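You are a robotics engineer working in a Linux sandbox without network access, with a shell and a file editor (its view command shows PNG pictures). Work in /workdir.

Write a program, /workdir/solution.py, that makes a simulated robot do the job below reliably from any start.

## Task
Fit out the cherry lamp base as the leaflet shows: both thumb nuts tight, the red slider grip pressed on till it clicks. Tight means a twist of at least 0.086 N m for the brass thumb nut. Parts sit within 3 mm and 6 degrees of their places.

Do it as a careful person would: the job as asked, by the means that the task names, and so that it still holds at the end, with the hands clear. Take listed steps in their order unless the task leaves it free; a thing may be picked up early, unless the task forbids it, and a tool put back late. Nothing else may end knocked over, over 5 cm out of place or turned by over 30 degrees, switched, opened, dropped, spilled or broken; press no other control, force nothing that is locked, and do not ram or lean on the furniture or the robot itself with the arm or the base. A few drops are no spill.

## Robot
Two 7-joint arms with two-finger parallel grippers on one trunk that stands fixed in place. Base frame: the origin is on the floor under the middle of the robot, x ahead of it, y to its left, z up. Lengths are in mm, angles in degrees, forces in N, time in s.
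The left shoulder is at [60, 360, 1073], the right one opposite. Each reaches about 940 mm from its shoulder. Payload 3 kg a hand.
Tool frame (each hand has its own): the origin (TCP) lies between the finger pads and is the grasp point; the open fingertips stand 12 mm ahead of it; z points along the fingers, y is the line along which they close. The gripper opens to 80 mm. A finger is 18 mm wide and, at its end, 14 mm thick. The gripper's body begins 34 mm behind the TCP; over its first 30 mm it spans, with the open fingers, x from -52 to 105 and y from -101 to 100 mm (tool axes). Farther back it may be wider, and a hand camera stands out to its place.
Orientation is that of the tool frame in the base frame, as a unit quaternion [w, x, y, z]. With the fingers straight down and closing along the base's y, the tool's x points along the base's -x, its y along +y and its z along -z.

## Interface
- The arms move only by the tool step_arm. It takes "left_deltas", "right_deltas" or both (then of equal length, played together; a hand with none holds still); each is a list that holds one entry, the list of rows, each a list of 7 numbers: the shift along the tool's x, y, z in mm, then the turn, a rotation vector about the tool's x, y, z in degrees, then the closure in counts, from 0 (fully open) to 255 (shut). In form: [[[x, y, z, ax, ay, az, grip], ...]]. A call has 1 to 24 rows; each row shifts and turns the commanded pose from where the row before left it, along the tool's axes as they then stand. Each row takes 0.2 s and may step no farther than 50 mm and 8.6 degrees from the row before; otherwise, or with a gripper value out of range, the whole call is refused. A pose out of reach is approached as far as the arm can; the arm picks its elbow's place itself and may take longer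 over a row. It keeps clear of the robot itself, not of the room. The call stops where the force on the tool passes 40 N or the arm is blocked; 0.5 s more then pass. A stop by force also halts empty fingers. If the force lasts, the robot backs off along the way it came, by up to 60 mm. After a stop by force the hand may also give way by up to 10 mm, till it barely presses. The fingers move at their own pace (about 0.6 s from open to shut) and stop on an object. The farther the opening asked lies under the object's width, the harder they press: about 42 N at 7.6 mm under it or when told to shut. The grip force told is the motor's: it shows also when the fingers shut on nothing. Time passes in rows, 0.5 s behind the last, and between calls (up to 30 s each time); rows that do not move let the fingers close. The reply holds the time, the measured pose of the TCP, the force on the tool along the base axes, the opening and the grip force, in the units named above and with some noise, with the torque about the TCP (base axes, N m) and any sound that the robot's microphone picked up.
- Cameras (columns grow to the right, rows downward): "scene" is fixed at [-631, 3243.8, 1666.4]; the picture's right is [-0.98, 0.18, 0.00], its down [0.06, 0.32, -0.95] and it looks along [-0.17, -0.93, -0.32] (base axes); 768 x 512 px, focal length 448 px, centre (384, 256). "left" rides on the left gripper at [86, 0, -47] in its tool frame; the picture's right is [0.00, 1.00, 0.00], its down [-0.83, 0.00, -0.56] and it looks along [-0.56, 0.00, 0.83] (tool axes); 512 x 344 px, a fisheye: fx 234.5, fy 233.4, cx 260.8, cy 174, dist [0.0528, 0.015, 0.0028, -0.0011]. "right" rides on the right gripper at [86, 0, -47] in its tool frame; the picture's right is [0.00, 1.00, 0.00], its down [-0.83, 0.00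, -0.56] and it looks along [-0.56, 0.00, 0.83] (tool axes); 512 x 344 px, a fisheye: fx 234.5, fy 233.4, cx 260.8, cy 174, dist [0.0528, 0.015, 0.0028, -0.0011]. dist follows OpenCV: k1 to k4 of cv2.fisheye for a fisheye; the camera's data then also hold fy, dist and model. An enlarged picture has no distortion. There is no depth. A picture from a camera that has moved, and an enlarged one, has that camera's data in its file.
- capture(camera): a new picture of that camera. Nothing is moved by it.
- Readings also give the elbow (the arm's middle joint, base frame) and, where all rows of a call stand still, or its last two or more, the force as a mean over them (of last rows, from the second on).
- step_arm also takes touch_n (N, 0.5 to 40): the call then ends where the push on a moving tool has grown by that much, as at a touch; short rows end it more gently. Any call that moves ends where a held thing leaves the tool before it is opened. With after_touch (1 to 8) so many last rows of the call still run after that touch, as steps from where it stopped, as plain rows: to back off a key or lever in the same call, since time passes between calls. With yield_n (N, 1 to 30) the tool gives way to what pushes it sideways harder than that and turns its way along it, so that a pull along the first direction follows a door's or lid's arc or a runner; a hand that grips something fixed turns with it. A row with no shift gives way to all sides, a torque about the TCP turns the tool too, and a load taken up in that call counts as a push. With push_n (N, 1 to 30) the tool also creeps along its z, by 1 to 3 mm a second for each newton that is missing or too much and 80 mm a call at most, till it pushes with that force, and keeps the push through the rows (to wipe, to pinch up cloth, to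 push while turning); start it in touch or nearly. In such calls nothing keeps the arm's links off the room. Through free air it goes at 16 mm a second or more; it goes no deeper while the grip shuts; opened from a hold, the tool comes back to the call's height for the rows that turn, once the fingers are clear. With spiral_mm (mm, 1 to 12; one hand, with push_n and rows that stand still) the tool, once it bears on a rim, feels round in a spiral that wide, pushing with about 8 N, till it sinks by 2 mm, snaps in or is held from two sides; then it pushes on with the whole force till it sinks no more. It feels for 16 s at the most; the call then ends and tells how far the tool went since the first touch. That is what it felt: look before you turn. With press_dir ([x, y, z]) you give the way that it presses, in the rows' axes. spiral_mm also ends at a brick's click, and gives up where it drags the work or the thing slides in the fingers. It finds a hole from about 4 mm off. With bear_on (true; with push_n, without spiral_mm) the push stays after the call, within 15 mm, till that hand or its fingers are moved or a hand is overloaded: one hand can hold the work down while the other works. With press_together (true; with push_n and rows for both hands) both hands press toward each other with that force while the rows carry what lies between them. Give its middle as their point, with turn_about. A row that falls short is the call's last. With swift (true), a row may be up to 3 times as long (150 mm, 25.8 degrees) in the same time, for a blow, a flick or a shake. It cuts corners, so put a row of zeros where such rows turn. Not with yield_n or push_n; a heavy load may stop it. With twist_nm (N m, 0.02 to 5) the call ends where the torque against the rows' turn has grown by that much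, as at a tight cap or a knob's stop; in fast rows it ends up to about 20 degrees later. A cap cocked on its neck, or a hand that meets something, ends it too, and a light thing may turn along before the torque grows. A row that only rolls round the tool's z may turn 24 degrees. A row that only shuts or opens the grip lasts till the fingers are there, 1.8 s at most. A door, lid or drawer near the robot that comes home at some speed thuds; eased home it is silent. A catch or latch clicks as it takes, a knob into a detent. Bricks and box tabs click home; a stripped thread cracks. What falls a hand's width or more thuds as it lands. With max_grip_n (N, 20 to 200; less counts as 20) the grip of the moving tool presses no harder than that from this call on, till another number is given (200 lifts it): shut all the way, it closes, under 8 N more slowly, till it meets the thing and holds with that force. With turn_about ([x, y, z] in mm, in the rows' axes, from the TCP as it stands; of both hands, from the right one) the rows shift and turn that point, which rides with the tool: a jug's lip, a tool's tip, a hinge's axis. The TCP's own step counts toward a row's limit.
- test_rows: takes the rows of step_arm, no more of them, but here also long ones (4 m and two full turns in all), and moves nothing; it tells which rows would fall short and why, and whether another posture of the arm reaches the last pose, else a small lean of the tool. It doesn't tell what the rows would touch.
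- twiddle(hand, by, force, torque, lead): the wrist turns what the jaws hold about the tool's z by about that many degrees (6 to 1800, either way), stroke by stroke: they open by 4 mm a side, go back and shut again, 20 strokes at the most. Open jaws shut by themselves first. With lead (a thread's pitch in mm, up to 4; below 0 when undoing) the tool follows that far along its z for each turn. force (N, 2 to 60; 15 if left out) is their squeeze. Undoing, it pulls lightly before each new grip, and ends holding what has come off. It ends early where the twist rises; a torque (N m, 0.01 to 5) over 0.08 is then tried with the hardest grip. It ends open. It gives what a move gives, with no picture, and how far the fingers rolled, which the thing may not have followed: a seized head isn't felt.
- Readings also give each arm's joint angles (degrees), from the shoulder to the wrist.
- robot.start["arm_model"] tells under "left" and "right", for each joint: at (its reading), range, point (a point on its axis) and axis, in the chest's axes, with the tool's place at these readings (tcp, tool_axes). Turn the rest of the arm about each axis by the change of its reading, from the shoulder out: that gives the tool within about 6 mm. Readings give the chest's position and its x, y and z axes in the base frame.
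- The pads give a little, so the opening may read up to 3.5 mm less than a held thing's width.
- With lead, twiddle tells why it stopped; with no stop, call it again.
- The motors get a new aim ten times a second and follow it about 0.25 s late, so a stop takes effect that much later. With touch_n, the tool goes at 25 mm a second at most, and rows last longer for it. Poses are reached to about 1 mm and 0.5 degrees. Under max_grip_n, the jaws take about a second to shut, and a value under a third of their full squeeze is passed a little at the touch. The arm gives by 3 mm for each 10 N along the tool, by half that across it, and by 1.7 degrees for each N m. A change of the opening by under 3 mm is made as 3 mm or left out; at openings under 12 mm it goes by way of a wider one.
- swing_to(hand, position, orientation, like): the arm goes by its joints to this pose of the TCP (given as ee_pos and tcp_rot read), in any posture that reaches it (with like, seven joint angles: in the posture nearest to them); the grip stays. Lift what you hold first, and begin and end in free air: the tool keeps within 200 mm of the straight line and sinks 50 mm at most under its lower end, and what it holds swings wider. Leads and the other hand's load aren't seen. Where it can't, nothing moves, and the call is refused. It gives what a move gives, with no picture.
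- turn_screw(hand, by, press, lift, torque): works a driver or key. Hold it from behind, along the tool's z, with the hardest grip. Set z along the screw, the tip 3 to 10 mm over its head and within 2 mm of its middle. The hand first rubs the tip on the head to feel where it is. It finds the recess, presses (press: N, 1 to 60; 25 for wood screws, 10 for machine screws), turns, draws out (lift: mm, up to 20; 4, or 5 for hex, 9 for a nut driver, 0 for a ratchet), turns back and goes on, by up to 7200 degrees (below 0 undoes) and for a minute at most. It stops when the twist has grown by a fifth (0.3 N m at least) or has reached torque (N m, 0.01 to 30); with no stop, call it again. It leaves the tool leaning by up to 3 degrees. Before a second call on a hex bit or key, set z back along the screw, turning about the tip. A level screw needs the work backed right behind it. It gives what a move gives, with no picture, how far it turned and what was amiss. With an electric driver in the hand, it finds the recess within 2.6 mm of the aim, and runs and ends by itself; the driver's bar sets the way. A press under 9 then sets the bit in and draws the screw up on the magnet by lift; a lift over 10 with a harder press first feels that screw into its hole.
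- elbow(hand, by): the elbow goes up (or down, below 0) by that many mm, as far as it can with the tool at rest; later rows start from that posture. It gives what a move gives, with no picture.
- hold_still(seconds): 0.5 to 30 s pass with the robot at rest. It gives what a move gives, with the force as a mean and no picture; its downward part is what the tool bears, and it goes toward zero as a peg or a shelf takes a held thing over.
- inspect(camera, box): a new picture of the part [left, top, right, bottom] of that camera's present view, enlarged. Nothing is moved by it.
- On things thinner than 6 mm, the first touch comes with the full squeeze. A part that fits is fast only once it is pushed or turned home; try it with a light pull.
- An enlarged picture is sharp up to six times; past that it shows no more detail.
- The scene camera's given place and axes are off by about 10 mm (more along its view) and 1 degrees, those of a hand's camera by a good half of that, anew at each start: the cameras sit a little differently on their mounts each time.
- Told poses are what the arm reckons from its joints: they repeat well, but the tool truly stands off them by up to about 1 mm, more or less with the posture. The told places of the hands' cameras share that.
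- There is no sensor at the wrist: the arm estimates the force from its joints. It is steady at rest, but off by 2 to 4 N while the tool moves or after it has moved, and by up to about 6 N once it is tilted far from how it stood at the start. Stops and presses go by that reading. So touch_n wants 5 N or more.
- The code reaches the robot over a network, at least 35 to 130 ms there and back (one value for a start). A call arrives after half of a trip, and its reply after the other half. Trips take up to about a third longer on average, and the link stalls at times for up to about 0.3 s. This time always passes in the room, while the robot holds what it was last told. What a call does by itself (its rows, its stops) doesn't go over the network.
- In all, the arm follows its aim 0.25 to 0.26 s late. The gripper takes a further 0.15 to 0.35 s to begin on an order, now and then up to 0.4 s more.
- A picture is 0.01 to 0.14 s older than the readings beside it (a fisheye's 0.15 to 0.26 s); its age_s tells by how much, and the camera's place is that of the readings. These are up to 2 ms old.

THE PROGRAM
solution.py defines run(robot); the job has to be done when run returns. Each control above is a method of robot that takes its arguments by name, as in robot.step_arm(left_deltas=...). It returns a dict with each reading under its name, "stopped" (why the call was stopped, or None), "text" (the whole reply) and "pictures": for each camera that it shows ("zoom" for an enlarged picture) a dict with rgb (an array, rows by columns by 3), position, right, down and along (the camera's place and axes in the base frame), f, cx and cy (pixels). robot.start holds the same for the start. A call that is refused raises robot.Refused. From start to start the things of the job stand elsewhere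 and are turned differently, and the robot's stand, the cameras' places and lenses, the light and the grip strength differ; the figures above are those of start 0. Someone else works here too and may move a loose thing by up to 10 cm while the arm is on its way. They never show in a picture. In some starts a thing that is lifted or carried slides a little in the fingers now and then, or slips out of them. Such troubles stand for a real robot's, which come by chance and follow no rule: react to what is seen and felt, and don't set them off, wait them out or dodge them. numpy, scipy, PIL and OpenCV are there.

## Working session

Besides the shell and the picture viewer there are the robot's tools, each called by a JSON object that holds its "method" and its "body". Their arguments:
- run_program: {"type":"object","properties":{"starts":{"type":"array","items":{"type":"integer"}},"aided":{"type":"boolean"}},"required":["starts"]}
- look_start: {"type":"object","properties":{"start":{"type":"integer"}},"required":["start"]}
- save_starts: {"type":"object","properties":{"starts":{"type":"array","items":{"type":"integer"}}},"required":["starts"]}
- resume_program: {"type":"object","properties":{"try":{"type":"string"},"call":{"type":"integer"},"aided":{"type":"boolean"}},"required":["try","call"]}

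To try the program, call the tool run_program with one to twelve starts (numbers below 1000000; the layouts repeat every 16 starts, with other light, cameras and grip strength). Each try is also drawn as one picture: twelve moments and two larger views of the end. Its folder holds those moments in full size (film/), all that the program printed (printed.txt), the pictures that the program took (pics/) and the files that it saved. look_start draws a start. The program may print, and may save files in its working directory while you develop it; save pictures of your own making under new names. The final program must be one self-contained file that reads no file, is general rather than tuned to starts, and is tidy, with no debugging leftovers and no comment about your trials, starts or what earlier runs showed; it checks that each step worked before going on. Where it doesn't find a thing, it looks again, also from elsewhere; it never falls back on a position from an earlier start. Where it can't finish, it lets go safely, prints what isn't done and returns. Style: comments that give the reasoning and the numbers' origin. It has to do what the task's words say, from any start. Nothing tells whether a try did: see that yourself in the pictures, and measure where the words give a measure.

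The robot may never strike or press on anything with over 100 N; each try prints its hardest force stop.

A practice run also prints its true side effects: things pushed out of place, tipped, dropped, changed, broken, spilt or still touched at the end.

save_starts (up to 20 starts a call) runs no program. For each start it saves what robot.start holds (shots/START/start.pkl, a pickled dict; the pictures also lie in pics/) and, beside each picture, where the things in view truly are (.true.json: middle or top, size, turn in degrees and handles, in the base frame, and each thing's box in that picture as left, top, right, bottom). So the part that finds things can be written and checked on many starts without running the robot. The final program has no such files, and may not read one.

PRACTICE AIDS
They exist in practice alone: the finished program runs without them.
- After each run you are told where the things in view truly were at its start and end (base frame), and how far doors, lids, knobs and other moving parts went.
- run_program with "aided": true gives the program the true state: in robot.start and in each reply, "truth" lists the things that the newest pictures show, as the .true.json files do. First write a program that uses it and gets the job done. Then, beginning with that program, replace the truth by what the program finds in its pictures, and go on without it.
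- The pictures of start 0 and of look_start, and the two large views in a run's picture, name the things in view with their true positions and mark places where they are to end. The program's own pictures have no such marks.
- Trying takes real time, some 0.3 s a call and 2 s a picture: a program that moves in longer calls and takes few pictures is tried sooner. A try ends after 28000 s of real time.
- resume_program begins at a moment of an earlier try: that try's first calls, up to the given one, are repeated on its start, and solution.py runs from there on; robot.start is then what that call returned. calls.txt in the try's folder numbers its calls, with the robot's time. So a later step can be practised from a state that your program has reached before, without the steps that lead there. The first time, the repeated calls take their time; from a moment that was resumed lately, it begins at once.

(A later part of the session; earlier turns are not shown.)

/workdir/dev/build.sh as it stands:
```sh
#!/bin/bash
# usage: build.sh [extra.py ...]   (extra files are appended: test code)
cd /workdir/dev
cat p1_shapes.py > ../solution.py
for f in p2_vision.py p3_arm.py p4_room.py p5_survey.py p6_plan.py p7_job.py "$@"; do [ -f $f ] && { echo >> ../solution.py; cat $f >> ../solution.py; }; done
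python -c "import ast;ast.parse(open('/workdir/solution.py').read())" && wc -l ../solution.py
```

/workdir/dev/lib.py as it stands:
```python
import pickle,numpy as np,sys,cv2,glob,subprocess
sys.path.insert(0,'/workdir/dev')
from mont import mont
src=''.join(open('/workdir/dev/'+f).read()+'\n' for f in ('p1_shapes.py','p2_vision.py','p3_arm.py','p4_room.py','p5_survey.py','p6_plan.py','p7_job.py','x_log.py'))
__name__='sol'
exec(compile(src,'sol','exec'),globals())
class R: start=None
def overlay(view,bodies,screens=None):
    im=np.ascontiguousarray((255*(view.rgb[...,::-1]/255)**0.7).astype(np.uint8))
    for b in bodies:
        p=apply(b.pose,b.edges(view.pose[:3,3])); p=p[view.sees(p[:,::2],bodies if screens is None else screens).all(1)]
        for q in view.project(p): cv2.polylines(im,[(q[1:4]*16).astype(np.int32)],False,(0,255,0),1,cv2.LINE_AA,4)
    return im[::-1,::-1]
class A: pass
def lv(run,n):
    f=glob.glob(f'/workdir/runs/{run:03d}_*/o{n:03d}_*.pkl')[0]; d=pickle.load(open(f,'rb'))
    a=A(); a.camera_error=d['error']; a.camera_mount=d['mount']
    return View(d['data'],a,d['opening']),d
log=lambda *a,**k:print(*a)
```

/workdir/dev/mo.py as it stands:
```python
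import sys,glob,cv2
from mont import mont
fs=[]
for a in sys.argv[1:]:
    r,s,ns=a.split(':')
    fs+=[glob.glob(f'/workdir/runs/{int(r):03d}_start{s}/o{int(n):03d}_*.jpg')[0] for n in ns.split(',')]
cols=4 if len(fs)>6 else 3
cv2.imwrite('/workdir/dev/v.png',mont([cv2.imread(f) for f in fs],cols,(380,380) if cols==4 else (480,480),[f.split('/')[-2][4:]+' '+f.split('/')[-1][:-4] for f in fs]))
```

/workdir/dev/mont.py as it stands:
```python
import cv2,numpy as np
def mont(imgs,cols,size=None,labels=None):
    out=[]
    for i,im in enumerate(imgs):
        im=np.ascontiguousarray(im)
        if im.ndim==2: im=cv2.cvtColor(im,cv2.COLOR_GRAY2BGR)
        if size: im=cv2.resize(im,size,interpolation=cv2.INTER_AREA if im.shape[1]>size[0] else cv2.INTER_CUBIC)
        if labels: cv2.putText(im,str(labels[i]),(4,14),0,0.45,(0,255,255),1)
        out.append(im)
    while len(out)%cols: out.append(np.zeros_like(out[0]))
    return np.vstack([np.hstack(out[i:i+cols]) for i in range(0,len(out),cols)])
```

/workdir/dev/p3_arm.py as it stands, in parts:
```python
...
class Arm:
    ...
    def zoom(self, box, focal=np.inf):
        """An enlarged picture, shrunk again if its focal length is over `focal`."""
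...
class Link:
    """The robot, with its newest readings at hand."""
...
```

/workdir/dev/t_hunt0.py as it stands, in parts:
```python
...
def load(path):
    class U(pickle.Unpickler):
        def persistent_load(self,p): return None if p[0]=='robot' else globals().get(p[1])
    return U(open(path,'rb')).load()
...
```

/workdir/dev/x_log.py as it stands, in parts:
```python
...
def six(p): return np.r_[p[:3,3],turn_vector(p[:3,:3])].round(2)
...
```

{"method": "run_program", "body": {"starts": [63,64,65,66,67,68,69,70,71,72,73,74]}}

```text
start 63: the program ran to its end; ended at 942 s after 519 calls; force stops 1, the hardest at 118 N; side effects: none; picture: runs/041_start63/film.png
truly, at the start (base frame, mm): cherry lamp base middle [772.0, -163.0, 785.0], turned -90.0 degrees; pocket liner middle [719.0, 83.0, 753.0], turned -172.0 degrees; dimmer module middle [603.0, 86.0, 760.0], turned -168.0 degrees; dimmer insert middle [586.0, -177.0, 745.0], turned 46.0 degrees; stepped switch plate middle [792.0, -412.0, 756.0], turned 0.0 degrees; pierced dome middle [607.0, -321.0, 758.0], turned 137.0 degrees; brass thumb nut middle [897.0, -281.0, 745.0], turned -118.0 degrees; slider grip middle [658.0, -122.0, 746.0], turned -74.0 degrees; dusting brush middle [662.0, 160.0, 775.0], turned -90.0 degrees; filler wax stick middle [652.0, 220.0, 771.0], turned -90.0 degrees; small buffing block middle [587.0, 200.0, 758.0], turned -84.0 degrees; sealed polish flask middle [712.0, 215.0, 776.0], turned -90.0 degrees; sealed wax pot middle [787.0, 210.0, 757.0], turned -90.0 degrees; care caddy middle [711.0, 375.0, 755.0], turned -90.0 degrees
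truly, at the end (base frame, mm): cherry lamp base middle [772.0, -163.0, 785.0], turned -90.0 degrees; pocket liner middle [746.0, -163.0, 769.0], turned 90.0 degrees; dimmer module middle [747.0, -162.0, 783.0], turned 90.0 degrees; dimmer insert middle [747.0, -163.0, 791.0], turned -90.0 degrees; stepped switch plate middle [747.0, -163.0, 790.0], turned -90.0 degrees; pierced dome middle [823.0, -163.0, 804.0], turned 136.0 degrees; brass thumb nut middle [746.0, -117.0, 799.0], turned 117.0 degrees; brass thumb nut middle [746.0, -209.0, 799.0], turned 118.0 degrees; slider grip middle [747.0, -162.0, 804.0], turned -90.0 degrees
The lamp base is fitted out.

start 64: the program ran to its end; ended at 1397 s after 706 calls; force stops 0; side effects: none; picture: runs/041_start64/film.png
truly, at the start (base frame, mm): cherry lamp base middle [742.0, -187.0, 785.0], turned -95.0 degrees; pocket liner middle [785.0, 135.0, 753.0], turned 161.0 degrees; dimmer module middle [673.0, 109.0, 760.0], turned 5.0 degrees; dimmer insert middle [632.0, 46.0, 745.0], turned 11.0 degrees; stepped switch plate middle [790.0, -407.0, 756.0], turned -2.0 degrees; pierced dome middle [568.0, -483.0, 758.0], turned -151.0 degrees; brass thumb nut middle [695.0, 16.0, 745.0], turned 157.0 degrees; brass thumb nut middle [543.0, -110.0, 745.0], turned -111.0 degrees; slider grip middle [609.0, -392.0, 746.0], turned -12.0 degrees; small buffing block middle [587.0, 200.0, 758.0], turned -84.0 degrees; dusting brush middle [662.0, 160.0, 775.0], turned -90.0 degrees; filler wax stick middle [652.0, 220.0, 771.0], turned -90.0 degrees; sealed polish flask middle [712.0, 215.0, 776.0], turned -90.0 degrees; sealed wax pot middle [787.0, 210.0, 757.0], turned -90.0 degrees
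truly, at the end (base frame, mm): cherry lamp base middle [740.0, -187.0, 785.0], turned -95.0 degrees; pocket liner middle [714.0, -184.0, 769.0], turned -95.0 degrees; dimmer module middle [714.0, -184.0, 783.0], turned -95.0 degrees; dimmer insert middle [714.0, -184.0, 791.0], turned 85.0 degrees; stepped switch plate middle [714.0, -184.0, 790.0], turned -95.0 degrees; pierced dome middle [791.0, -191.0, 804.0], turned -66.0 degrees; brass thumb nut middle [710.0, -231.0, 799.0], turned -118.0 degrees; brass thumb nut middle [719.0, -139.0, 799.0], turned -65.0 degrees; slider grip middle [714.0, -184.0, 804.0], turned 85.0 degrees
Setback: the left arm was stopped on its way: stopped (left hand): the held thing left the tool; the commanded pose is now the measured one.
Setback: the left hand was stopped on its way up: stopped in row 5 (left hand): the held thing left the tool; the commanded pose is now the measured one.
Setback: the left arm was stopped on its way: stopped (left hand): the held thing left the tool; the commanded pose is now the measured one.
Setback: the right arm was stopped on its way: stopped (right hand): the held thing left the tool; the commanded pose is now the measured one.
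The lamp base is fitted out.

start 65: the program ran to its end; ended at 794 s after 413 calls; force stops 0; side effects: none; picture: runs/041_start65/film.png
truly, at the start (base frame, mm): cherry lamp base middle [785.0, -172.0, 785.0], turned -99.0 degrees; pocket liner middle [630.0, -115.0, 753.0], turned -169.0 degrees; dimmer module middle [790.0, 17.0, 760.0], turned -2.0 degrees; dimmer insert middle [632.0, 72.0, 745.0], turned -55.0 degrees; stepped switch plate middle [792.0, -412.0, 756.0], turned 0.0 degrees; pierced dome middle [561.0, -325.0, 758.0], turned -21.0 degrees; brass thumb nut middle [623.0, -442.0, 745.0], turned 168.0 degrees; brass thumb nut middle [696.0, -431.0, 745.0], turned 127.0 degrees; slider grip middle [642.0, -260.0, 746.0], turned 43.0 degrees; dusting brush middle [662.0, 160.0, 775.0], turned -90.0 degrees; small buffing block middle [587.0, 200.0, 758.0], turned -84.0 degrees; filler wax stick middle [652.0, 220.0, 771.0], turned -90.0 degrees; sealed polish flask middle [712.0, 215.0, 776.0], turned -90.0 degrees
truly, at the end (base frame, mm): cherry lamp base middle [783.0, -173.0, 785.0], turned -99.0 degrees; pocket liner middle [757.0, -170.0, 769.0], turned -99.0 degrees; dimmer module middle [757.0, -170.0, 783.0], turned 81.0 degrees; dimmer insert middle [757.0, -169.0, 791.0], turned 81.0 degrees; stepped switch plate middle [757.0, -170.0, 790.0], turned 82.0 degrees; pierced dome middle [832.0, -181.0, 804.0], turned -15.0 degrees; brass thumb nut middle [764.0, -124.0, 799.0], turned -75.0 degrees; brass thumb nut middle [750.0, -215.0, 799.0], turned -177.0 degrees; slider grip middle [757.0, -170.0, 804.0], turned 81.0 degrees
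The lamp base is fitted out.

start 66: the program ran to its end; ended at 3990 s after 1392 calls; force stops 0; side effects: none; picture: runs/041_start66/film.png
truly, at the start (base frame, mm): cherry lamp base middle [811.0, -231.0, 785.0], turned -83.0 degrees; pocket liner middle [844.0, 46.0, 753.0], turned 101.0 degrees; dimmer module middle [623.0, 6.0, 760.0], turned 74.0 degrees; dimmer insert middle [589.0, -131.0, 745.0], turned -35.0 degrees; stepped switch plate middle [792.0, -462.0, 756.0], turned 0.0 degrees; pierced dome middle [568.0, -324.0, 758.0], turned 24.0 degrees; brass thumb nut middle [639.0, -194.0, 745.0], turned 15.0 degrees; brass thumb nut middle [656.0, -455.0, 745.0], turned -132.0 degrees; slider grip middle [625.0, -496.0, 746.0], turned 99.0 degrees; dusting brush middle [662.0, 110.0, 775.0], turned -90.0 degrees; small buffing block middle [587.0, 150.0, 758.0], turned -84.0 degrees; filler wax stick middle [652.0, 170.0, 771.0], turned -90.0 degrees; sealed polish flask middle [712.0, 165.0, 776.0], turned -90.0 degrees; sealed wax pot middle [787.0, 160.0, 757.0], turned -90.0 degrees; care caddy middle [711.0, 325.0, 755.0], turned -90.0 degrees
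truly, at the end (base frame, mm): cherry lamp base middle [811.0, -231.0, 785.0], turned -83.0 degrees; pocket liner middle [845.0, 44.0, 753.0], turned 102.0 degrees; dimmer module middle [623.0, 6.0, 760.0], turned 74.0 degrees; dimmer insert middle [589.0, -131.0, 745.0], turned -35.0 degrees; stepped switch plate middle [792.0, -462.0, 756.0], turned 0.0 degrees; pierced dome middle [568.0, -324.0, 758.0], turned 24.0 degrees; brass thumb nut middle [639.0, -194.0, 745.0], turned 15.0 degrees; brass thumb nut middle [656.0, -455.0, 745.0], turned -132.0 degrees; slider grip middle [625.0, -496.0, 746.0], turned 99.0 degrees
Setback: the fingers landed 9 mm too high at the pocket liner.
Setback: the pocket liner is not to be seen.
Setback: the pocket liner is not to be seen.
Setback: the pocket liner is not to be seen.
Setback: the pocket liner is not to be seen.
Setback: the pocket liner is not to be seen.
Setback: the pocket liner is not to be seen.
Setback: the pocket liner is not to be seen.
Not done: pocket liner, dimmer module, dimmer insert, switch plate, thumb nut, thumb nut, slider grip, pierced dome.

start 67: the program ran to its end; ended at 900 s after 492 calls; force stops 0; side effects: none; picture: runs/041_start67/film.png
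truly, at the start (base frame, mm): cherry lamp base middle [781.0, -204.0, 785.0], turned -94.0 degrees; pocket liner middle [794.0, 49.0, 753.0], turned -131.0 degrees; dimmer module middle [595.0, 8.0, 760.0], turned 175.0 degrees; dimmer insert middle [535.0, -186.0, 745.0], turned 96.0 degrees; stepped switch plate middle [793.0, -416.0, 756.0], turned 0.0 degrees; pierced dome middle [605.0, -309.0, 758.0], turned -127.0 degrees; brass thumb nut middle [865.0, 19.0, 745.0], turned 180.0 degrees; brass thumb nut middle [644.0, -76.0, 745.0], turned -41.0 degrees; slider grip middle [724.0, 146.0, 746.0], turned 41.0 degrees; dusting brush middle [662.0, 160.0, 775.0], turned -90.0 degrees; small buffing block middle [587.0, 200.0, 758.0], turned -84.0 degrees; filler wax stick middle [652.0, 220.0, 771.0], turned -90.0 degrees; sealed polish flask middle [712.0, 215.0, 776.0], turned -90.0 degrees; sealed wax pot middle [787.0, 210.0, 757.0], turned -90.0 degrees; care caddy middle [711.0, 375.0, 755.0], turned -90.0 degrees
truly, at the end (base frame, mm): cherry lamp base middle [779.0, -204.0, 785.0], turned -94.0 degrees; pocket liner middle [753.0, -203.0, 769.0], turned -94.0 degrees; dimmer module middle [753.0, -203.0, 783.0], turned -95.0 degrees; dimmer insert middle [753.0, -203.0, 791.0], turned -95.0 degrees; stepped switch plate middle [753.0, -203.0, 790.0], turned 85.0 degrees; pierced dome middle [829.0, -208.0, 804.0], turned -132.0 degrees; brass thumb nut middle [749.0, -248.0, 799.0], turned 157.0 degrees; brass thumb nut middle [757.0, -157.0, 799.0], turned 7.0 degrees; slider grip middle [753.0, -203.0, 804.0], turned 85.0 degrees
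The lamp base is fitted out.

start 68: the program ran to its end; ended at 874 s after 467 calls; force stops 0; side effects: none; picture: runs/041_start68/film.png
truly, at the start (base frame, mm): cherry lamp base middle [771.0, -186.0, 785.0], turned -103.0 degrees; pocket liner middle [824.0, 137.0, 753.0], turned -16.0 degrees; dimmer module middle [719.0, 9.0, 760.0], turned -6.0 degrees; dimmer insert middle [607.0, -73.0, 745.0], turned -116.0 degrees; stepped switch plate middle [792.0, -412.0, 756.0], turned 0.0 degrees; pierced dome middle [670.0, -417.0, 758.0], turned -154.0 degrees; brass thumb nut middle [575.0, -203.0, 745.0], turned 10.0 degrees; brass thumb nut middle [876.0, -422.0, 745.0], turned 148.0 degrees; slider grip middle [611.0, 12.0, 746.0], turned 75.0 degrees; dusting brush middle [662.0, 160.0, 775.0], turned -90.0 degrees; small buffing block middle [587.0, 200.0, 758.0], turned -84.0 degrees; filler wax stick middle [652.0, 220.0, 771.0], turned -90.0 degrees; sealed polish flask middle [712.0, 215.0, 776.0], turned -90.0 degrees; sealed wax pot middle [787.0, 210.0, 757.0], turned -90.0 degrees; care caddy middle [711.0, 375.0, 755.0], turned -90.0 degrees
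truly, at the end (base frame, mm): cherry lamp base middle [769.0, -186.0, 785.0], turned -103.0 degrees; pocket liner middle [744.0, -180.0, 769.0], turned 77.0 degrees; dimmer module middle [744.0, -180.0, 783.0], turned 77.0 degrees; dimmer insert middle [744.0, -180.0, 791.0], turned -103.0 degrees; stepped switch plate middle [744.0, -180.0, 790.0], turned 77.0 degrees; pierced dome middle [818.0, -196.0, 804.0], turned -152.0 degrees; brass thumb nut middle [755.0, -135.0, 799.0], turned 45.0 degrees; brass thumb nut middle [733.0, -225.0, 799.0], turned -171.0 degrees; slider grip middle [744.0, -180.0, 804.0], turned 77.0 degrees
The lamp base is fitted out.

start 69: the program ran to its end; ended at 878 s after 449 calls; force stops 0; side effects: none; picture: runs/041_start69/film.png
truly, at the start (base frame, mm): cherry lamp base middle [841.0, -190.0, 785.0], turned -92.0 degrees; pocket liner middle [794.0, 37.0, 753.0], turned 43.0 degrees; dimmer module middle [672.0, -20.0, 760.0], turned -29.0 degrees; dimmer insert middle [683.0, -118.0, 745.0], turned -134.0 degrees; stepped switch plate middle [842.0, -412.0, 756.0], turned 0.0 degrees; pierced dome middle [695.0, -432.0, 758.0], turned 160.0 degrees; brass thumb nut middle [635.0, -190.0, 745.0], turned 18.0 degrees; brass thumb nut middle [658.0, -312.0, 745.0], turned -138.0 degrees; slider grip middle [722.0, -206.0, 746.0], turned -102.0 degrees; small buffing block middle [637.0, 200.0, 758.0], turned -84.0 degrees; dusting brush middle [712.0, 160.0, 775.0], turned -90.0 degrees; filler wax stick middle [702.0, 220.0, 771.0], turned -90.0 degrees
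truly, at the end (base frame, mm): cherry lamp base middle [839.0, -190.0, 785.0], turned -92.0 degrees; pocket liner middle [813.0, -190.0, 769.0], turned 89.0 degrees; dimmer module middle [813.0, -190.0, 783.0], turned 89.0 degrees; dimmer insert middle [813.0, -190.0, 791.0], turned -92.0 degrees; stepped switch plate middle [814.0, -190.0, 790.0], turned 88.0 degrees; pierced dome middle [890.0, -192.0, 804.0], turned 159.0 degrees; brass thumb nut middle [815.0, -143.0, 799.0], turned 82.0 degrees; brass thumb nut middle [812.0, -235.0, 799.0], turned 177.0 degrees; slider grip middle [813.0, -190.0, 804.0], turned 88.0 degrees
The lamp base is fitted out.

start 70: the program ran to its end; ended at 1158 s after 577 calls; force stops 0; side effects: none; picture: runs/041_start70/film.png
truly, at the start (base frame, mm): cherry lamp base middle [735.0, -233.0, 785.0], turned -95.0 degrees; pocket liner middle [858.0, -23.0, 753.0], turned -151.0 degrees; dimmer module middle [782.0, 59.0, 760.0], turned -172.0 degrees; dimmer insert middle [622.0, -34.0, 745.0], turned 10.0 degrees; stepped switch plate middle [792.0, -462.0, 756.0], turned 0.0 degrees; pierced dome middle [596.0, -170.0, 758.0], turned -156.0 degrees; brass thumb nut middle [587.0, -387.0, 745.0], turned -111.0 degrees; brass thumb nut middle [612.0, -428.0, 745.0], turned -47.0 degrees; slider grip middle [703.0, -26.0, 746.0], turned 55.0 degrees; small buffing block middle [587.0, 150.0, 758.0], turned -84.0 degrees; dusting brush middle [662.0, 110.0, 775.0], turned -90.0 degrees; filler wax stick middle [652.0, 170.0, 771.0], turned -90.0 degrees; sealed polish flask middle [712.0, 165.0, 776.0], turned -90.0 degrees; sealed wax pot middle [787.0, 160.0, 757.0], turned -90.0 degrees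; care caddy middle [711.0, 325.0, 755.0], turned -90.0 degrees
truly, at the end (base frame, mm): cherry lamp base middle [734.0, -233.0, 785.0], turned -95.0 degrees; pocket liner middle [708.0, -231.0, 769.0], turned -95.0 degrees; dimmer module middle [709.0, -231.0, 783.0], turned 85.0 degrees; dimmer insert middle [709.0, -231.0, 791.0], turned 85.0 degrees; stepped switch plate middle [709.0, -230.0, 790.0], turned 85.0 degrees; pierced dome middle [783.0, -238.0, 804.0], turned -161.0 degrees; brass thumb nut middle [712.0, -185.0, 799.0], turned -74.0 degrees; brass thumb nut middle [704.0, -277.0, 799.0], turned -15.0 degrees; slider grip middle [709.0, -231.0, 804.0], turned 85.0 degrees
Setback: the right hand was stopped on its way up: stopped in row 5 (right hand): the held thing left the tool; the commanded pose is now the measured one.
Setback: the fingers landed 13 mm too high at the dimmer module.
The lamp base is fitted out.

start 71: the program ran to its end; ended at 898 s after 470 calls; force stops 0; side effects: none; picture: runs/041_start71/film.png
truly, at the start (base frame, mm): cherry lamp base middle [746.0, -162.0, 785.0], turned -92.0 degrees; pocket liner middle [584.0, -29.0, 753.0], turned -168.0 degrees; dimmer module middle [810.0, 84.0, 760.0], turned -97.0 degrees; dimmer insert middle [659.0, -460.0, 745.0], turned 41.0 degrees; stepped switch plate middle [792.0, -409.0, 756.0], turned 6.0 degrees; pierced dome middle [589.0, -234.0, 758.0], turned -33.0 degrees; brass thumb nut middle [751.0, 6.0, 745.0], turned 87.0 degrees; brass thumb nut middle [675.0, -398.0, 745.0], turned -67.0 degrees; slider grip middle [566.0, -90.0, 746.0], turned -141.0 degrees; dusting brush middle [662.0, 160.0, 775.0], turned -90.0 degrees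; small buffing block middle [587.0, 200.0, 758.0], turned -84.0 degrees; filler wax stick middle [652.0, 220.0, 771.0], turned -90.0 degrees; sealed polish flask middle [712.0, 215.0, 776.0], turned -90.0 degrees; sealed wax pot middle [787.0, 210.0, 757.0], turned -90.0 degrees; care caddy middle [711.0, 375.0, 755.0], turned -90.0 degrees
truly, at the end (base frame, mm): cherry lamp base middle [746.0, -162.0, 785.0], turned -92.0 degrees; pocket liner middle [720.0, -161.0, 769.0], turned -92.0 degrees; dimmer module middle [720.0, -161.0, 783.0], turned -92.0 degrees; dimmer insert middle [721.0, -161.0, 791.0], turned -92.0 degrees; stepped switch plate middle [721.0, -160.0, 790.0], turned 88.0 degrees; pierced dome middle [796.0, -163.0, 804.0], turned -37.0 degrees; brass thumb nut middle [718.0, -207.0, 799.0], turned 46.0 degrees; brass thumb nut middle [721.0, -115.0, 799.0], turned -19.0 degrees; slider grip middle [720.0, -161.0, 804.0], turned -91.0 degrees
The lamp base is fitted out.

start 72: the program ran to its end; ended at 847 s after 444 calls; force stops 0; side effects: none; picture: runs/041_start72/film.png
truly, at the start (base frame, mm): cherry lamp base middle [803.0, -196.0, 785.0], turned -91.0 degrees; pocket liner middle [824.0, 60.0, 753.0], turned -65.0 degrees; dimmer module middle [716.0, 73.0, 760.0], turned -17.0 degrees; dimmer insert middle [603.0, 54.0, 745.0], turned -3.0 degrees; stepped switch plate middle [792.0, -412.0, 756.0], turned 0.0 degrees; pierced dome middle [589.0, -227.0, 758.0], turned -58.0 degrees; brass thumb nut middle [597.0, -287.0, 745.0], turned 169.0 degrees; brass thumb nut middle [636.0, -66.0, 745.0], turned -149.0 degrees; slider grip middle [675.0, -132.0, 746.0], turned 52.0 degrees;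 dusting brush middle [662.0, 160.0, 775.0], turned -90.0 degrees; small buffing block middle [587.0, 200.0, 758.0], turned -84.0 degrees; filler wax stick middle [652.0, 220.0, 771.0], turned -90.0 degrees; sealed polish flask middle [712.0, 215.0, 776.0], turned -90.0 degrees; sealed wax pot middle [787.0, 210.0, 757.0], turned -90.0 degrees
truly, at the end (base frame, mm): cherry lamp base middle [802.0, -197.0, 785.0], turned -91.0 degrees; pocket liner middle [776.0, -196.0, 769.0], turned -91.0 degrees; dimmer module middle [776.0, -196.0, 783.0], turned 89.0 degrees; dimmer insert middle [775.0, -196.0, 791.0], turned 89.0 degrees; stepped switch plate middle [775.0, -197.0, 790.0], turned 89.0 degrees; pierced dome middle [853.0, -198.0, 804.0], turned -59.0 degrees; brass thumb nut middle [777.0, -150.0, 799.0], turned -102.0 degrees; brass thumb nut middle [775.0, -242.0, 799.0], turned -101.0 degrees; slider grip middle [776.0, -196.0, 804.0], turned 89.0 degrees
The lamp base is fitted out.

start 73: the program ran to its end; ended at 1285 s after 734 calls; force stops 0; side effects: none; picture: runs/041_start73/film.png
truly, at the start (base frame, mm): cherry lamp base middle [763.0, -189.0, 785.0], turned -89.0 degrees; pocket liner middle [858.0, 10.0, 753.0], turned 128.0 degrees; dimmer module middle [663.0, 14.0, 760.0], turned -28.0 degrees; dimmer insert middle [593.0, -112.0, 745.0], turned 132.0 degrees; stepped switch plate middle [790.0, -411.0, 756.0], turned -1.0 degrees; pierced dome middle [644.0, -379.0, 758.0], turned -75.0 degrees; brass thumb nut middle [595.0, -262.0, 745.0], turned 98.0 degrees; slider grip middle [788.0, 44.0, 746.0], turned -162.0 degrees; small buffing block middle [587.0, 200.0, 758.0], turned -84.0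 degrees; dusting brush middle [662.0, 160.0, 775.0], turned -90.0 degrees; filler wax stick middle [652.0, 220.0, 771.0], turned -90.0 degrees; sealed polish flask middle [712.0, 215.0, 776.0], turned -90.0 degrees; sealed wax pot middle [787.0, 210.0, 757.0], turned -90.0 degrees
truly, at the end (base frame, mm): cherry lamp base middle [761.0, -190.0, 785.0], turned -89.0 degrees; pocket liner middle [735.0, -190.0, 769.0], turned 91.0 degrees; dimmer module middle [736.0, -190.0, 783.0], turned -89.0 degrees; dimmer insert middle [736.0, -190.0, 791.0], turned 91.0 degrees; stepped switch plate middle [736.0, -190.0, 790.0], turned -89.0 degrees; pierced dome middle [811.0, -189.0, 804.0], turned -74.0 degrees; brass thumb nut middle [736.0, -236.0, 799.0], turned 149.0 degrees; brass thumb nut middle [734.0, -144.0, 799.0], turned 15.0 degrees; slider grip middle [736.0, -190.0, 804.0], turned -89.0 degrees
Setback: the right hand was stopped on its way up: stopped in row 4 (right hand): the held thing left the tool; the commanded pose is now the measured one.
The lamp base is fitted out.

start 74: the program ran to its end; ended at 911 s after 457 calls; force stops 0; side effects: none; picture: runs/041_start74/film.png
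truly, at the start (base frame, mm): cherry lamp base middle [803.0, -171.0, 785.0], turned -94.0 degrees; pocket liner middle [870.0, 133.0, 753.0], turned -44.0 degrees; dimmer module middle [747.0, 68.0, 760.0], turned 59.0 degrees; dimmer insert middle [635.0, -120.0, 745.0], turned -101.0 degrees; stepped switch plate middle [842.0, -412.0, 756.0], turned 0.0 degrees; pierced dome middle [579.0, -228.0, 758.0], turned 96.0 degrees; brass thumb nut middle [636.0, -48.0, 745.0], turned 174.0 degrees; brass thumb nut middle [739.0, -369.0, 745.0], turned 144.0 degrees; slider grip middle [635.0, -303.0, 746.0], turned 128.0 degrees; small buffing block middle [637.0, 200.0, 758.0], turned -84.0 degrees; dusting brush middle [712.0, 160.0, 775.0], turned -90.0 degrees; filler wax stick middle [702.0, 220.0, 771.0], turned -90.0 degrees
truly, at the end (base frame, mm): cherry lamp base middle [803.0, -171.0, 785.0], turned -94.0 degrees; pocket liner middle [778.0, -169.0, 769.0], turned -93.0 degrees; dimmer module middle [777.0, -168.0, 783.0], turned -94.0 degrees; dimmer insert middle [777.0, -168.0, 791.0], turned -94.0 degrees; stepped switch plate middle [777.0, -169.0, 790.0], turned 86.0 degrees; pierced dome middle [854.0, -175.0, 804.0], turned 92.0 degrees; brass thumb nut middle [780.0, -123.0, 799.0], turned -152.0 degrees; brass thumb nut middle [774.0, -215.0, 799.0], turned 134.0 degrees; slider grip middle [777.0, -168.0, 804.0], turned 86.0 degrees
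Setback: the switch plate has slipped out of the fingers.
The lamp base is fitted out.
```

```bash
cd /workdir/dev; grep -n -B8 -A6 "STOP" ../runs/041_start63/log.txt | sed -E 's/ +/ /g' | cut -c1-200; echo ======; sed -n 1,48p ../runs/041_start66/log.txt | sed -E 's/ +/ /g' | cut -c1-160
```

```text
45-[236 c216] plan switch plate right merit 10.9 w 61.5 cost 0.0 at [ 0. 0. 15.] leans 0 0 yaws 0 -90 clear [12. 3.] elbow [0. 0.] to seat
46-[243 c220] sight switch plate 0.56 [-0.79 -0.12 0.22 -0. -0. -0.15] #19
47-[249 c225] down [-0. 0.2 0. ] [-0.3, 0.3, 1.5] 0.6 -0.2 0.4
48-[250 c226] closed 61.8 61.5 26.2
49-[252 c228] load switch plate 0.57 [ 0.11 0.13 0.42 -0.09 -0.21 -0.04] 61.8 w 0.03 1.06 #20
50-[259 c233] load switch plate 0.48 [ 0.31 0.01 0.01 0.08 0.2 -0.05] 61.8 #21
51-[259 c234] base 0.51 [-0.04 0.2 -0. -0. -0. -0.01] #22
52-[272 c248] down [ 0.3 -0.1 0.6] [0.8, 0.0, 2.1] 0.3 0.4 -0.2 -0.1 -0.1 0.0 -0.3 0.1 -0.2 0.0 -0.1 0.1
53:[273 c249] STOP: step_arm stopped in row 1 (right hand): the force on the tool passed its limit at 118 N (the readin
54-[277 c253] base 0.52 [-0.1 0.79 0. 0. -0. -0.19] #23
55-[277 c254] check switch plate 0.54 [ 0.44 0.54 0.08 0.42 -0.63 -0.05] True #24
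56-[277 c254] checkpoint switch plate
57-[277 c254] plan thumb nut right merit 0.6 w 15.8 cost 1.118033988749895 at [ 7. 0. 15.] leans 14 14 yaws -180 15 clear [ 2. 12.] elbow [0. 0.] to (array([ 673., -387.]), 0)
58-[299 c261] sight thumb nut 0.62 [-1.58 0.15 0.02 0. -0. 0. ] #25
59-[305 c266] down [0.1 0. 0.4] [0.6, 0.6, 1.2] -0.1 0.4 -0.3
======
[34 c42] findbase 0.5 None
[55 c53] found switch plate 0.94@[ 791.6 -463.3 752.4] 0.69@[ 799.8 -467. 740.4]
[55 c53] found dimmer module 0.75@[623.7 5.4 740.4]
[55 c53] found pocket liner 1.01@[844.3 44.8 740.3] 0.63@[840.8 60.6 740.3]
[55 c53] found dimmer insert 1.35@[ 588.5 -131.4 740.6] 0.76@[ 578.8 -124.5 740.5]
[55 c53] found pierced dome 1.02@[ 567.8 -325.4 740.3]
[55 c53] found slider grip 0.99@[ 624.6 -497.1 740.4]
[55 c53] found thumb nut 0.99@[ 639.3 -195.3 740.5] 0.91@[ 655.7 -455.7 740.4]
[55 c53] found thumb nut 0.91@[ 655.7 -455.7 740.4]
[55 c53] plan pocket liner left merit 8.4 w 67.0 cost 0.0 at [-0. -2. 32.] leans 17 17 yaws 11 0 clear [12. 12.] elbow [0. 0.] to (array([763., 11.]), 0)
[87 c58] sight pocket liner 0.34 [-9.09 5.35 -0.04 -0. -0. -0.08] #1
[87 c58] plan pocket liner left merit 8.3 w 67.0 cost 0.0 at [-0. -2. 32.] leans 14 14 yaws 11 0 clear [ 8. 12.] elbow [0. 0.] to (array([763., 11.]), 0)
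[102 c62] sight pocket liner 0.34 [ 1.42 -0.26 0.09 0. -0. 0.16] #2
[106 c64] down [ 1.3 -0.8 8.7] [-2.2, 0.5, 6.3] 4.2
[106 c64] checkpoint TROUBLE the fingers landed 9 mm too high at the pocket liner
[129 c80] hunt pocket liner 0.22 -13 [844.4 51.1 737.65 -2.48 4.36 -77.6 ] 5 True False
[129 c80] hunt pocket liner 0.25 -1 [844.84 49.67 738.32 -0.17 -1.15 -78.75] 1 True False
[129 c80] hunt pocket liner 0.25 -1 [844.82 49.7 738.36 -0.11 -1.11 -78.7 ] 1 True False
[129 c80] hunt pocket liner 0.2 -12 [ 847.38 50.06 761.32 133.22 -117.2 -3.98] 176 True False
[129 c80] hunt pocket liner 0.25 1 [ 846.46 50.86 763.98 138.22 -111.24 -6.19] 175 True False
[129 c80] hunt pocket liner 0.2 -12 [ 847.23 49.97 762.36 132. -116.91 -0.08] 176 True False
[129 c80] hunt pocket liner 0.25 0 [ 846.41 50.95 764.1 138.67 -111.1 -6.65] 175 True False
[129 c80] hunt pocket liner 0.2 -20 [846.62 49.38 737.29 -2.25 0.37 -83.13] 2 True False
[129 c80] hunt pocket liner 0.25 0 [844.85 49.57 738.38 -0.35 -1.36 -79.04] 1 True False
[129 c80] hunt pocket liner 0.23 -7 [844.03 54.24 733.88 2.28 9.33 -78.64] 9 True False
[129 c80] hunt pocket liner 0.21 -10 [ 846.67 50.24 763.09 132.15 -117.35 1.37] 177 True False
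[129 c80] hunt pocket liner 0.25 -1 [844.66 49.97 738.52 0.08 -0.81 -78.45] 1 True False
[129 c80] hunt pocket liner 0.0 0 [ 784.75 -234.95 756.49 -0.01 -0. -83.39] 0 True False
[129 c80] result pocket liner 0
[192 c121] findbase 0.6 [ 0.08 0.4 -0.43 0.02 0.01 0.01]
[192 c121] found switch plate 0.95@[ 791.7 -463.3 752.4] 0.73@[ 798.2 -468. 740.3]
[192 c121] found dimmer module 0.74@[623.7 5.5 740.3]
[192 c121] found pocket liner 1.01@[844.8 42.8 740.3] 0.63@[840.5 57.9 740.3]
[192 c121] found dimmer insert 1.35@[ 588.6 -131.4 740.5] 0.76@[ 579.3 -124.8 740.5]
[192 c121] found pierced dome 1.01@[ 567.8 -325.4 740.3]
[192 c121] found slider grip 1.01@[ 624.7 -497.1 740.4]
[192 c121] found thumb nut 0.99@[ 639.5 -195.3 740.4] 0.93@[ 655.8 -455.7 740.4]
[192 c121] found thumb nut 0.93@[ 655.8 -455.7 740.4]
[223 c134] hunt pocket liner 0.29 15 [849.83 49.11 735.12 -3.31 -3.19 -78.81] 4 True False
[223 c134] hunt pocket liner 0.29 15 [849.68 49.14 735.18 -3.75 -2.68 -78.93] 4 True False
[223 c134] hunt pocket liner 0.28 13 [849.89 48.86 734.89 -3.39 3.85 101.03] 4 True False
[223 c134] hunt pocket liner 0.27 8 [848.29 50.8 737.18 0.1 -1.61 -77.7 ] 1 True False
[223 c134] hunt pocket liner 0.28 11 [849.86 48.66 734.78 -4.01 -3.22 -78.88] 5 True False
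[223 c134] hunt pocket liner 0.25 -1 [846.19 46.02 733.89 -11.89 -2.11 -80.99] 11 True False
[223 c134] hunt pocket liner 0.24 -5 [846.14 46.93 734.73 -9.58 -0.74 -81.81] 9 True False
[223 c134] hunt pocket liner 0.24 -2 [846.13 47. 734.86 -8.93 -1.09 -81.97] 8 True False
[223 c134] hunt pocket liner 0.28 13 [849.87 48.89 734.91 -3.53 -3.22 -78.83] 4 True False
[223 c134] hunt pocket liner 0.24 -3 [846.29 46.41 734.24 -10.17 -2.28 -81.39] 10 True False
```

```bash
cd /workdir/dev; sed -n '245,252p' ../runs/041_start63/calls.txt; grep "STOP" ../runs/041_start63/log.txt;  python mo.py 41:63:21,22,23 41:66:1,2; ls ../runs/041_start63 | head -20; ls ../runs/041_start63/pics | head
```

```text
245 269.6 s step_arm
246 270.4 s step_arm
247 271.2 s step_arm
248 271.9 s step_arm
249 273.2 s step_arm
250 274.4 s step_arm
251 276.0 s step_arm
252 277.1 s hold_still
[273 c249]    STOP: step_arm stopped in row 1 (right hand): the force on the tool passed its limit at 118 N (the readin
calls.txt
film
film.png
log.txt
o001_sight.jpg
o001_sight.pkl
o002_load.jpg
o002_load.pkl
o003_load.jpg
o003_load.pkl
o004_base.jpg
o004_base.pkl
o005_base.jpg
o005_base.pkl
o006_check.jpg
o006_check.pkl
o007_sight.jpg
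o007_sight.pkl
o008_load.jpg
o008_load.pkl
000_left.json
000_left.png
000_right.json
000_right.png
000_scene.json
000_scene.png
001_zoom.json
001_zoom.png
002_zoom.json
002_zoom.png
```

View /workdir/dev/v.png

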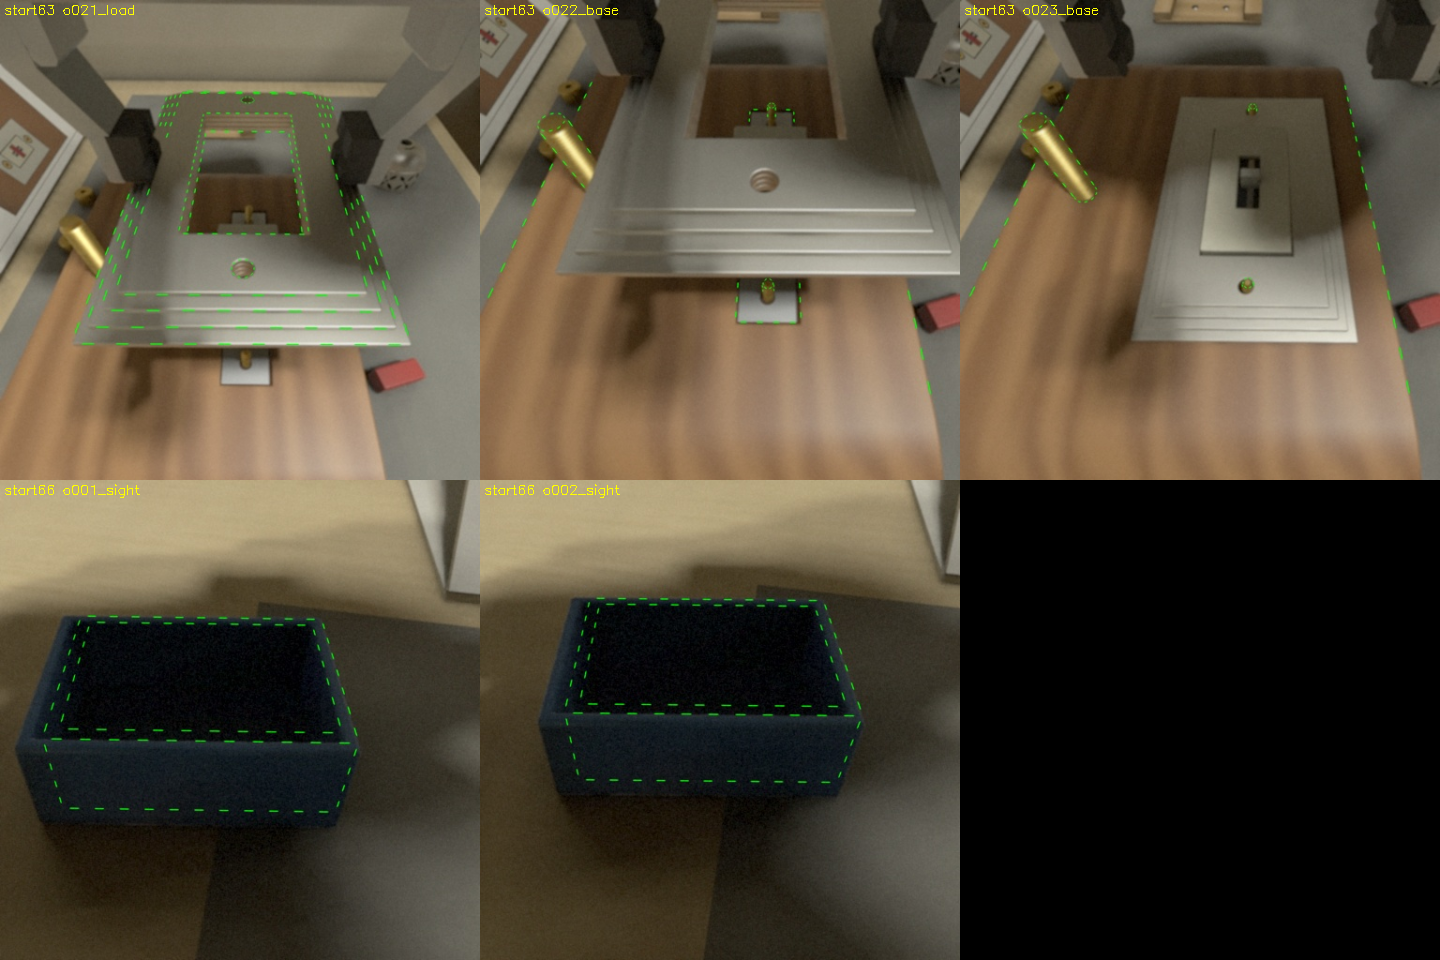

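```bash
cd /workdir/dev; cat > x_t6.py <<'E'

def run(robot):
    link=Link(robot); st=robot.start
    print({k:st[k] for k in st if k.startswith('right') and 'joint' not in k})
    r=robot.inspect(camera='right',box=[80,60,440,344])
    r=robot.step_arm(right_deltas=[[[0,0,0,0,0,0,33]]])
    print(r['text'])
    r=robot.inspect(camera='right',box=[80,60,440,344])
    r=robot.inspect(camera='scene',box=[0,100,200,250])
E
./build.sh x_log.py x_t6.py; python - <<'E'
import pickle,numpy as np
from lib import *
for s in (63,64,65,66,67,68,69,70,71,72,73,74):
    d=pickle.load(open(glob.glob(f'/workdir/runs/041_start{s}/o001_*.pkl')[0],'rb')); print(s,six(d['error']),six(d['mount']),d['data']['f'],d['data']['rgb'].shape, d['data'].keys() if s==66 else '')
E
```

```text
2284 ../solution.py
63 [-1.32 -1.76 -2.35 -0.36 -0.31 -0.44] [ 85.09  -0.84 -48.05 -26.84 -26.84  87.1 ] 694.0395074473226 (468, 468, 3) 
64 [-1.31 -8.77 -5.99 -0.32  0.37 -0.84] [ 85.01   0.58 -48.75 -26.91 -26.73  87.13] 688.3 (512, 512, 3) 
65 [ 2.35 -1.91 -9.25  0.63 -0.26 -0.05] [ 85.01  -0.82 -48.11 -26.85 -26.77  87.02] 727.7611960396467 (467, 467, 3) 
66 [ 7.02 -4.4   6.09 -0.35  0.08 -0.9 ] [ 85.15   0.53 -48.78 -26.7  -26.79  87.02] 531.1 (512, 512, 3) dict_keys(['position', 'right', 'down', 'along', 'f', 'cx', 'cy', 'age_s', 'rgb'])
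67 [ 6.85  1.31 -5.34  0.08 -0.21 -0.23] [ 85.15  -0.77 -48.01 -26.79 -26.83  87.07] 657.6265427068714 (442, 442, 3) 
68 [  0.98  -0.16 -10.08  -0.07   0.17   0.01] [ 85.18   0.58 -48.65 -26.89 -26.81  87.12] 732.4599655591835 (469, 469, 3) 
69 [-2.83 -4.04 -9.81  0.73 -0.01 -0.16] [ 85.11  -0.82 -48.07 -26.76 -26.81  86.98] 672.8443331317525 (425, 425, 3) 
70 [-3.31  1.5  -1.98  0.11  0.01 -0.35] [ 85.06  -0.84 -48.12 -26.81 -26.76  87.06] 618.4357094298657 (456, 456, 3) 
71 [ 3.33 -3.46 -3.11 -0.24 -0.2  -0.03] [ 85.11  -0.85 -48.08 -26.88 -26.85  87.04] 699.8691764015657 (465, 465, 3) 
72 [-4.59 -0.72 -6.95 -0.2   0.22 -0.33] [ 85.03   0.57 -48.77 -26.77 -26.77  87.09] 654.7 (512, 512, 3) 
73 [-2.03 -0.22 -2.97  0.26 -0.14 -0.06] [ 85.22   0.37 -48.81 -26.8  -26.78  87.01] 581.2921937522979 (491, 491, 3) 
74 [-2.63 -0.44  6.76 -0.1  -0.54 -0.3 ] [ 85.15   0.52 -48.72 -26.8  -26.85  87.07] 712.8629111276349 (457, 457, 3) 
```

{"method": "resume_program", "body": {"try": "041_start63", "call": 248}}

```text
start 63: the program ran to its end; ended at 274 s after 4 calls; force stops 1, the hardest at 156 N; side effects: none; picture: runs/042_start63/film.png
truly, at the start (base frame, mm): cherry lamp base middle [772.0, -163.0, 785.0], turned -90.0 degrees; pocket liner middle [719.0, 83.0, 753.0], turned -172.0 degrees; dimmer module middle [603.0, 86.0, 760.0], turned -168.0 degrees; dimmer insert middle [586.0, -177.0, 745.0], turned 46.0 degrees; stepped switch plate middle [792.0, -412.0, 756.0], turned 0.0 degrees; pierced dome middle [607.0, -321.0, 758.0], turned 137.0 degrees; brass thumb nut middle [897.0, -281.0, 745.0], turned -118.0 degrees; slider grip middle [658.0, -122.0, 746.0], turned -74.0 degrees; dusting brush middle [662.0, 160.0, 775.0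], turned -90.0 degrees; filler wax stick middle [652.0, 220.0, 771.0], turned -90.0 degrees; small buffing block middle [587.0, 200.0, 758.0], turned -84.0 degrees; sealed polish flask middle [712.0, 215.0, 776.0], turned -90.0 degrees; sealed wax pot middle [787.0, 210.0, 757.0], turned -90.0 degrees; care caddy middle [711.0, 375.0, 755.0], turned -90.0 degrees
truly, at the end (base frame, mm): cherry lamp base middle [773.0, -163.0, 785.0], turned -90.0 degrees; pocket liner middle [747.0, -163.0, 769.0], turned 90.0 degrees; dimmer module middle [747.0, -162.0, 783.0], turned 90.0 degrees; dimmer insert middle [748.0, -163.0, 791.0], turned -90.0 degrees; stepped switch plate middle [747.0, -162.0, 790.0], turned -90.0 degrees; pierced dome middle [607.0, -321.0, 758.0], turned 137.0 degrees; brass thumb nut middle [897.0, -281.0, 745.0], turned -118.0 degrees; slider grip middle [658.0, -122.0, 746.0], turned -74.0 degrees; leaflet middle [1028.0, -202.0, 873.0], turned -88.0 degrees; dusting brush middle [662.0, 160.0, 775.0], turned -90.0 degrees; sealed wax pot middle [787.0, 210.0, 757.0], turned -90.0 degrees; sealed polish flask middle [712.0, 215.0, 776.0], turned -90.0 degrees; filler wax stick middle [652.0, 220.0, 771.0], turned -90.0 degrees; small buffing block middle [587.0, 200.0, 758.0], turned -84.0 degrees
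{'right_ee_pos': [746.4, -162.1, 801.2], 'right_tcp_rot': [-0.001, 0.705, 0.71, 0.004], 'right_force': [0.8, 0.0, 2.1], 'right_ft_torque': [-0.24, 0.08, -0.05], 'right_grip_width': 61.8, 'right_grasp_force': 26.3, 'right_elbow': [340.9, -276.1, 1217.0]}
clock: 273.5
left_ee_pos: [390.1, 509.7, 1079.3]
left_tcp_rot: [0.0, 0.0, 1.0, 0.0]
left_force: [1.5, -1.1, -1.7]
left_mean force: [0.93, -1.92, -1.58]
left_ft_torque: [0.03, 0.23, -0.04]
left_grip_width: 80.1
left_grasp_force: 0.0
left_joint angles: [-24.5, -33.7, 0.1, 149.9, 0.0, 63.8, -24.4]
left_elbow: [-37.0, 316.3, 1382.1]
right_ee_pos: [745.7, -162.3, 800.4]
right_tcp_rot: [-0.002, 0.705, 0.71, 0.002]
right_force: [-0.3, 1.6, 1.6]
right_mean force: [0.07, -0.3, 4.53]
right_ft_torque: [-0.16, -0.12, -0.07]
right_grip_width: 69.6
right_grasp_force: 0.1
right_joint angles: [17.0, 49.2, -1.2, 85.2, 1.8, 45.5, 104.6]
right_elbow: [340.9, -276.1, 1217.0]
right joints allow a turn about the tool's z of: [30.0, -340.0]
chest position: [-0.1, -0.1, 1073.0]
chest axes: [[1.0, 0.0, 0.0], [0.0, 1.0, 0.0], [0.0, 0.0, 1.0]]
stops so far: 1, the hardest at 156 N
stopped in row 1 (right hand): the force on the tool passed its limit at 156 N (the readings are from after the stop); the commanded pose is now the measured one
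```

```bash
cd /workdir/dev; ls ../runs/042_start63/pics; python - <<'E'
import cv2,glob
from mont import mont
fs=sorted(glob.glob('/workdir/runs/042_start63/pics/*zoom.png'))
ims=[cv2.imread(f) for f in fs]; ims=[i[::-1,::-1].copy() for i in ims[:2]]+ims[2:]
cv2.imwrite('v.png',mont(ims[:2],2,(760,600),['a','b']))
E
```

```text
283_zoom.json
283_zoom.png
285_zoom.json
285_zoom.png
286_zoom.json
286_zoom.png
```

View /workdir/dev/v.png

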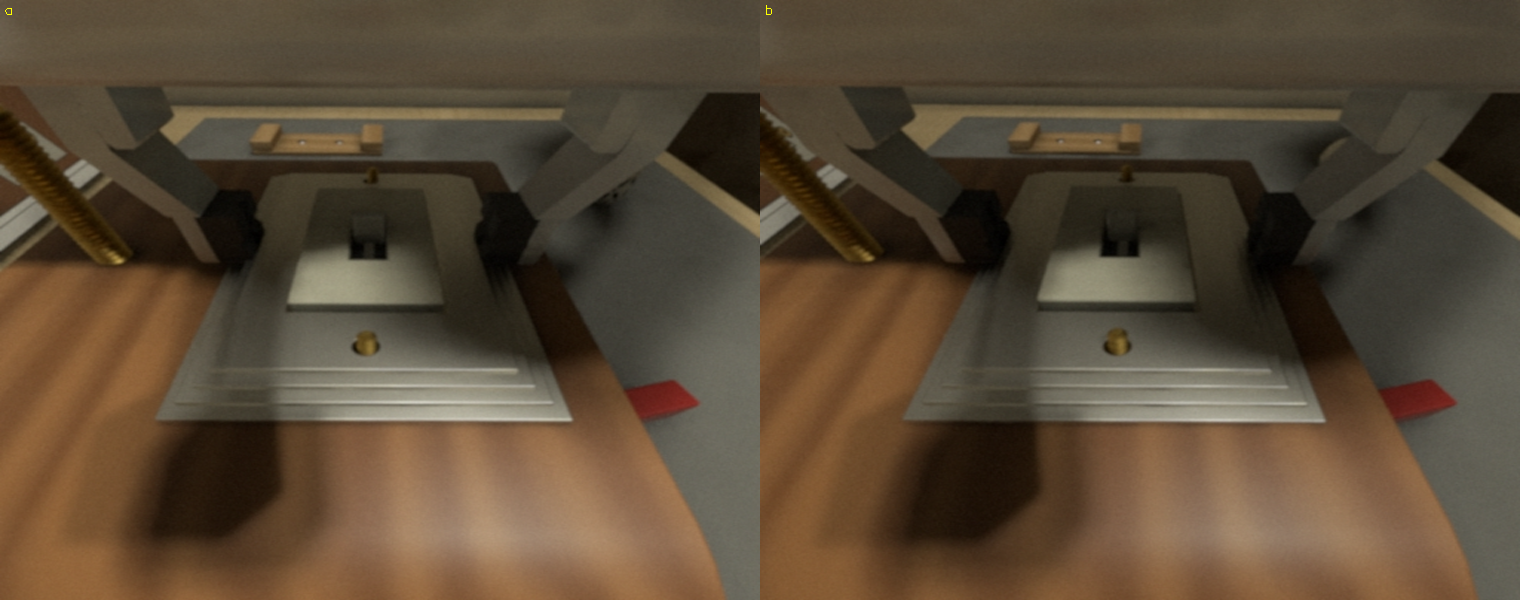

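```bash
cd /workdir/dev; cat > x_t6.py <<'E'

def run(robot):
    def go(*row,**k):
        r=robot.step_arm(right_deltas=[[list(row)]],**k)
        print(row,k,r['right_ee_pos'],r['right_force'],r['right_grip_width'],r['right_grasp_force'],r['stopped'] and r['stopped'][:90])
    for w in (65,68,71,74,77,80):
        go(0,0,0,0,0,0,round(255*(1-w/80)))
    robot.inspect(camera='right',box=[0,60,512,344])
E
./build.sh x_log.py x_t6.py
```

```text
2283 ../solution.py
```

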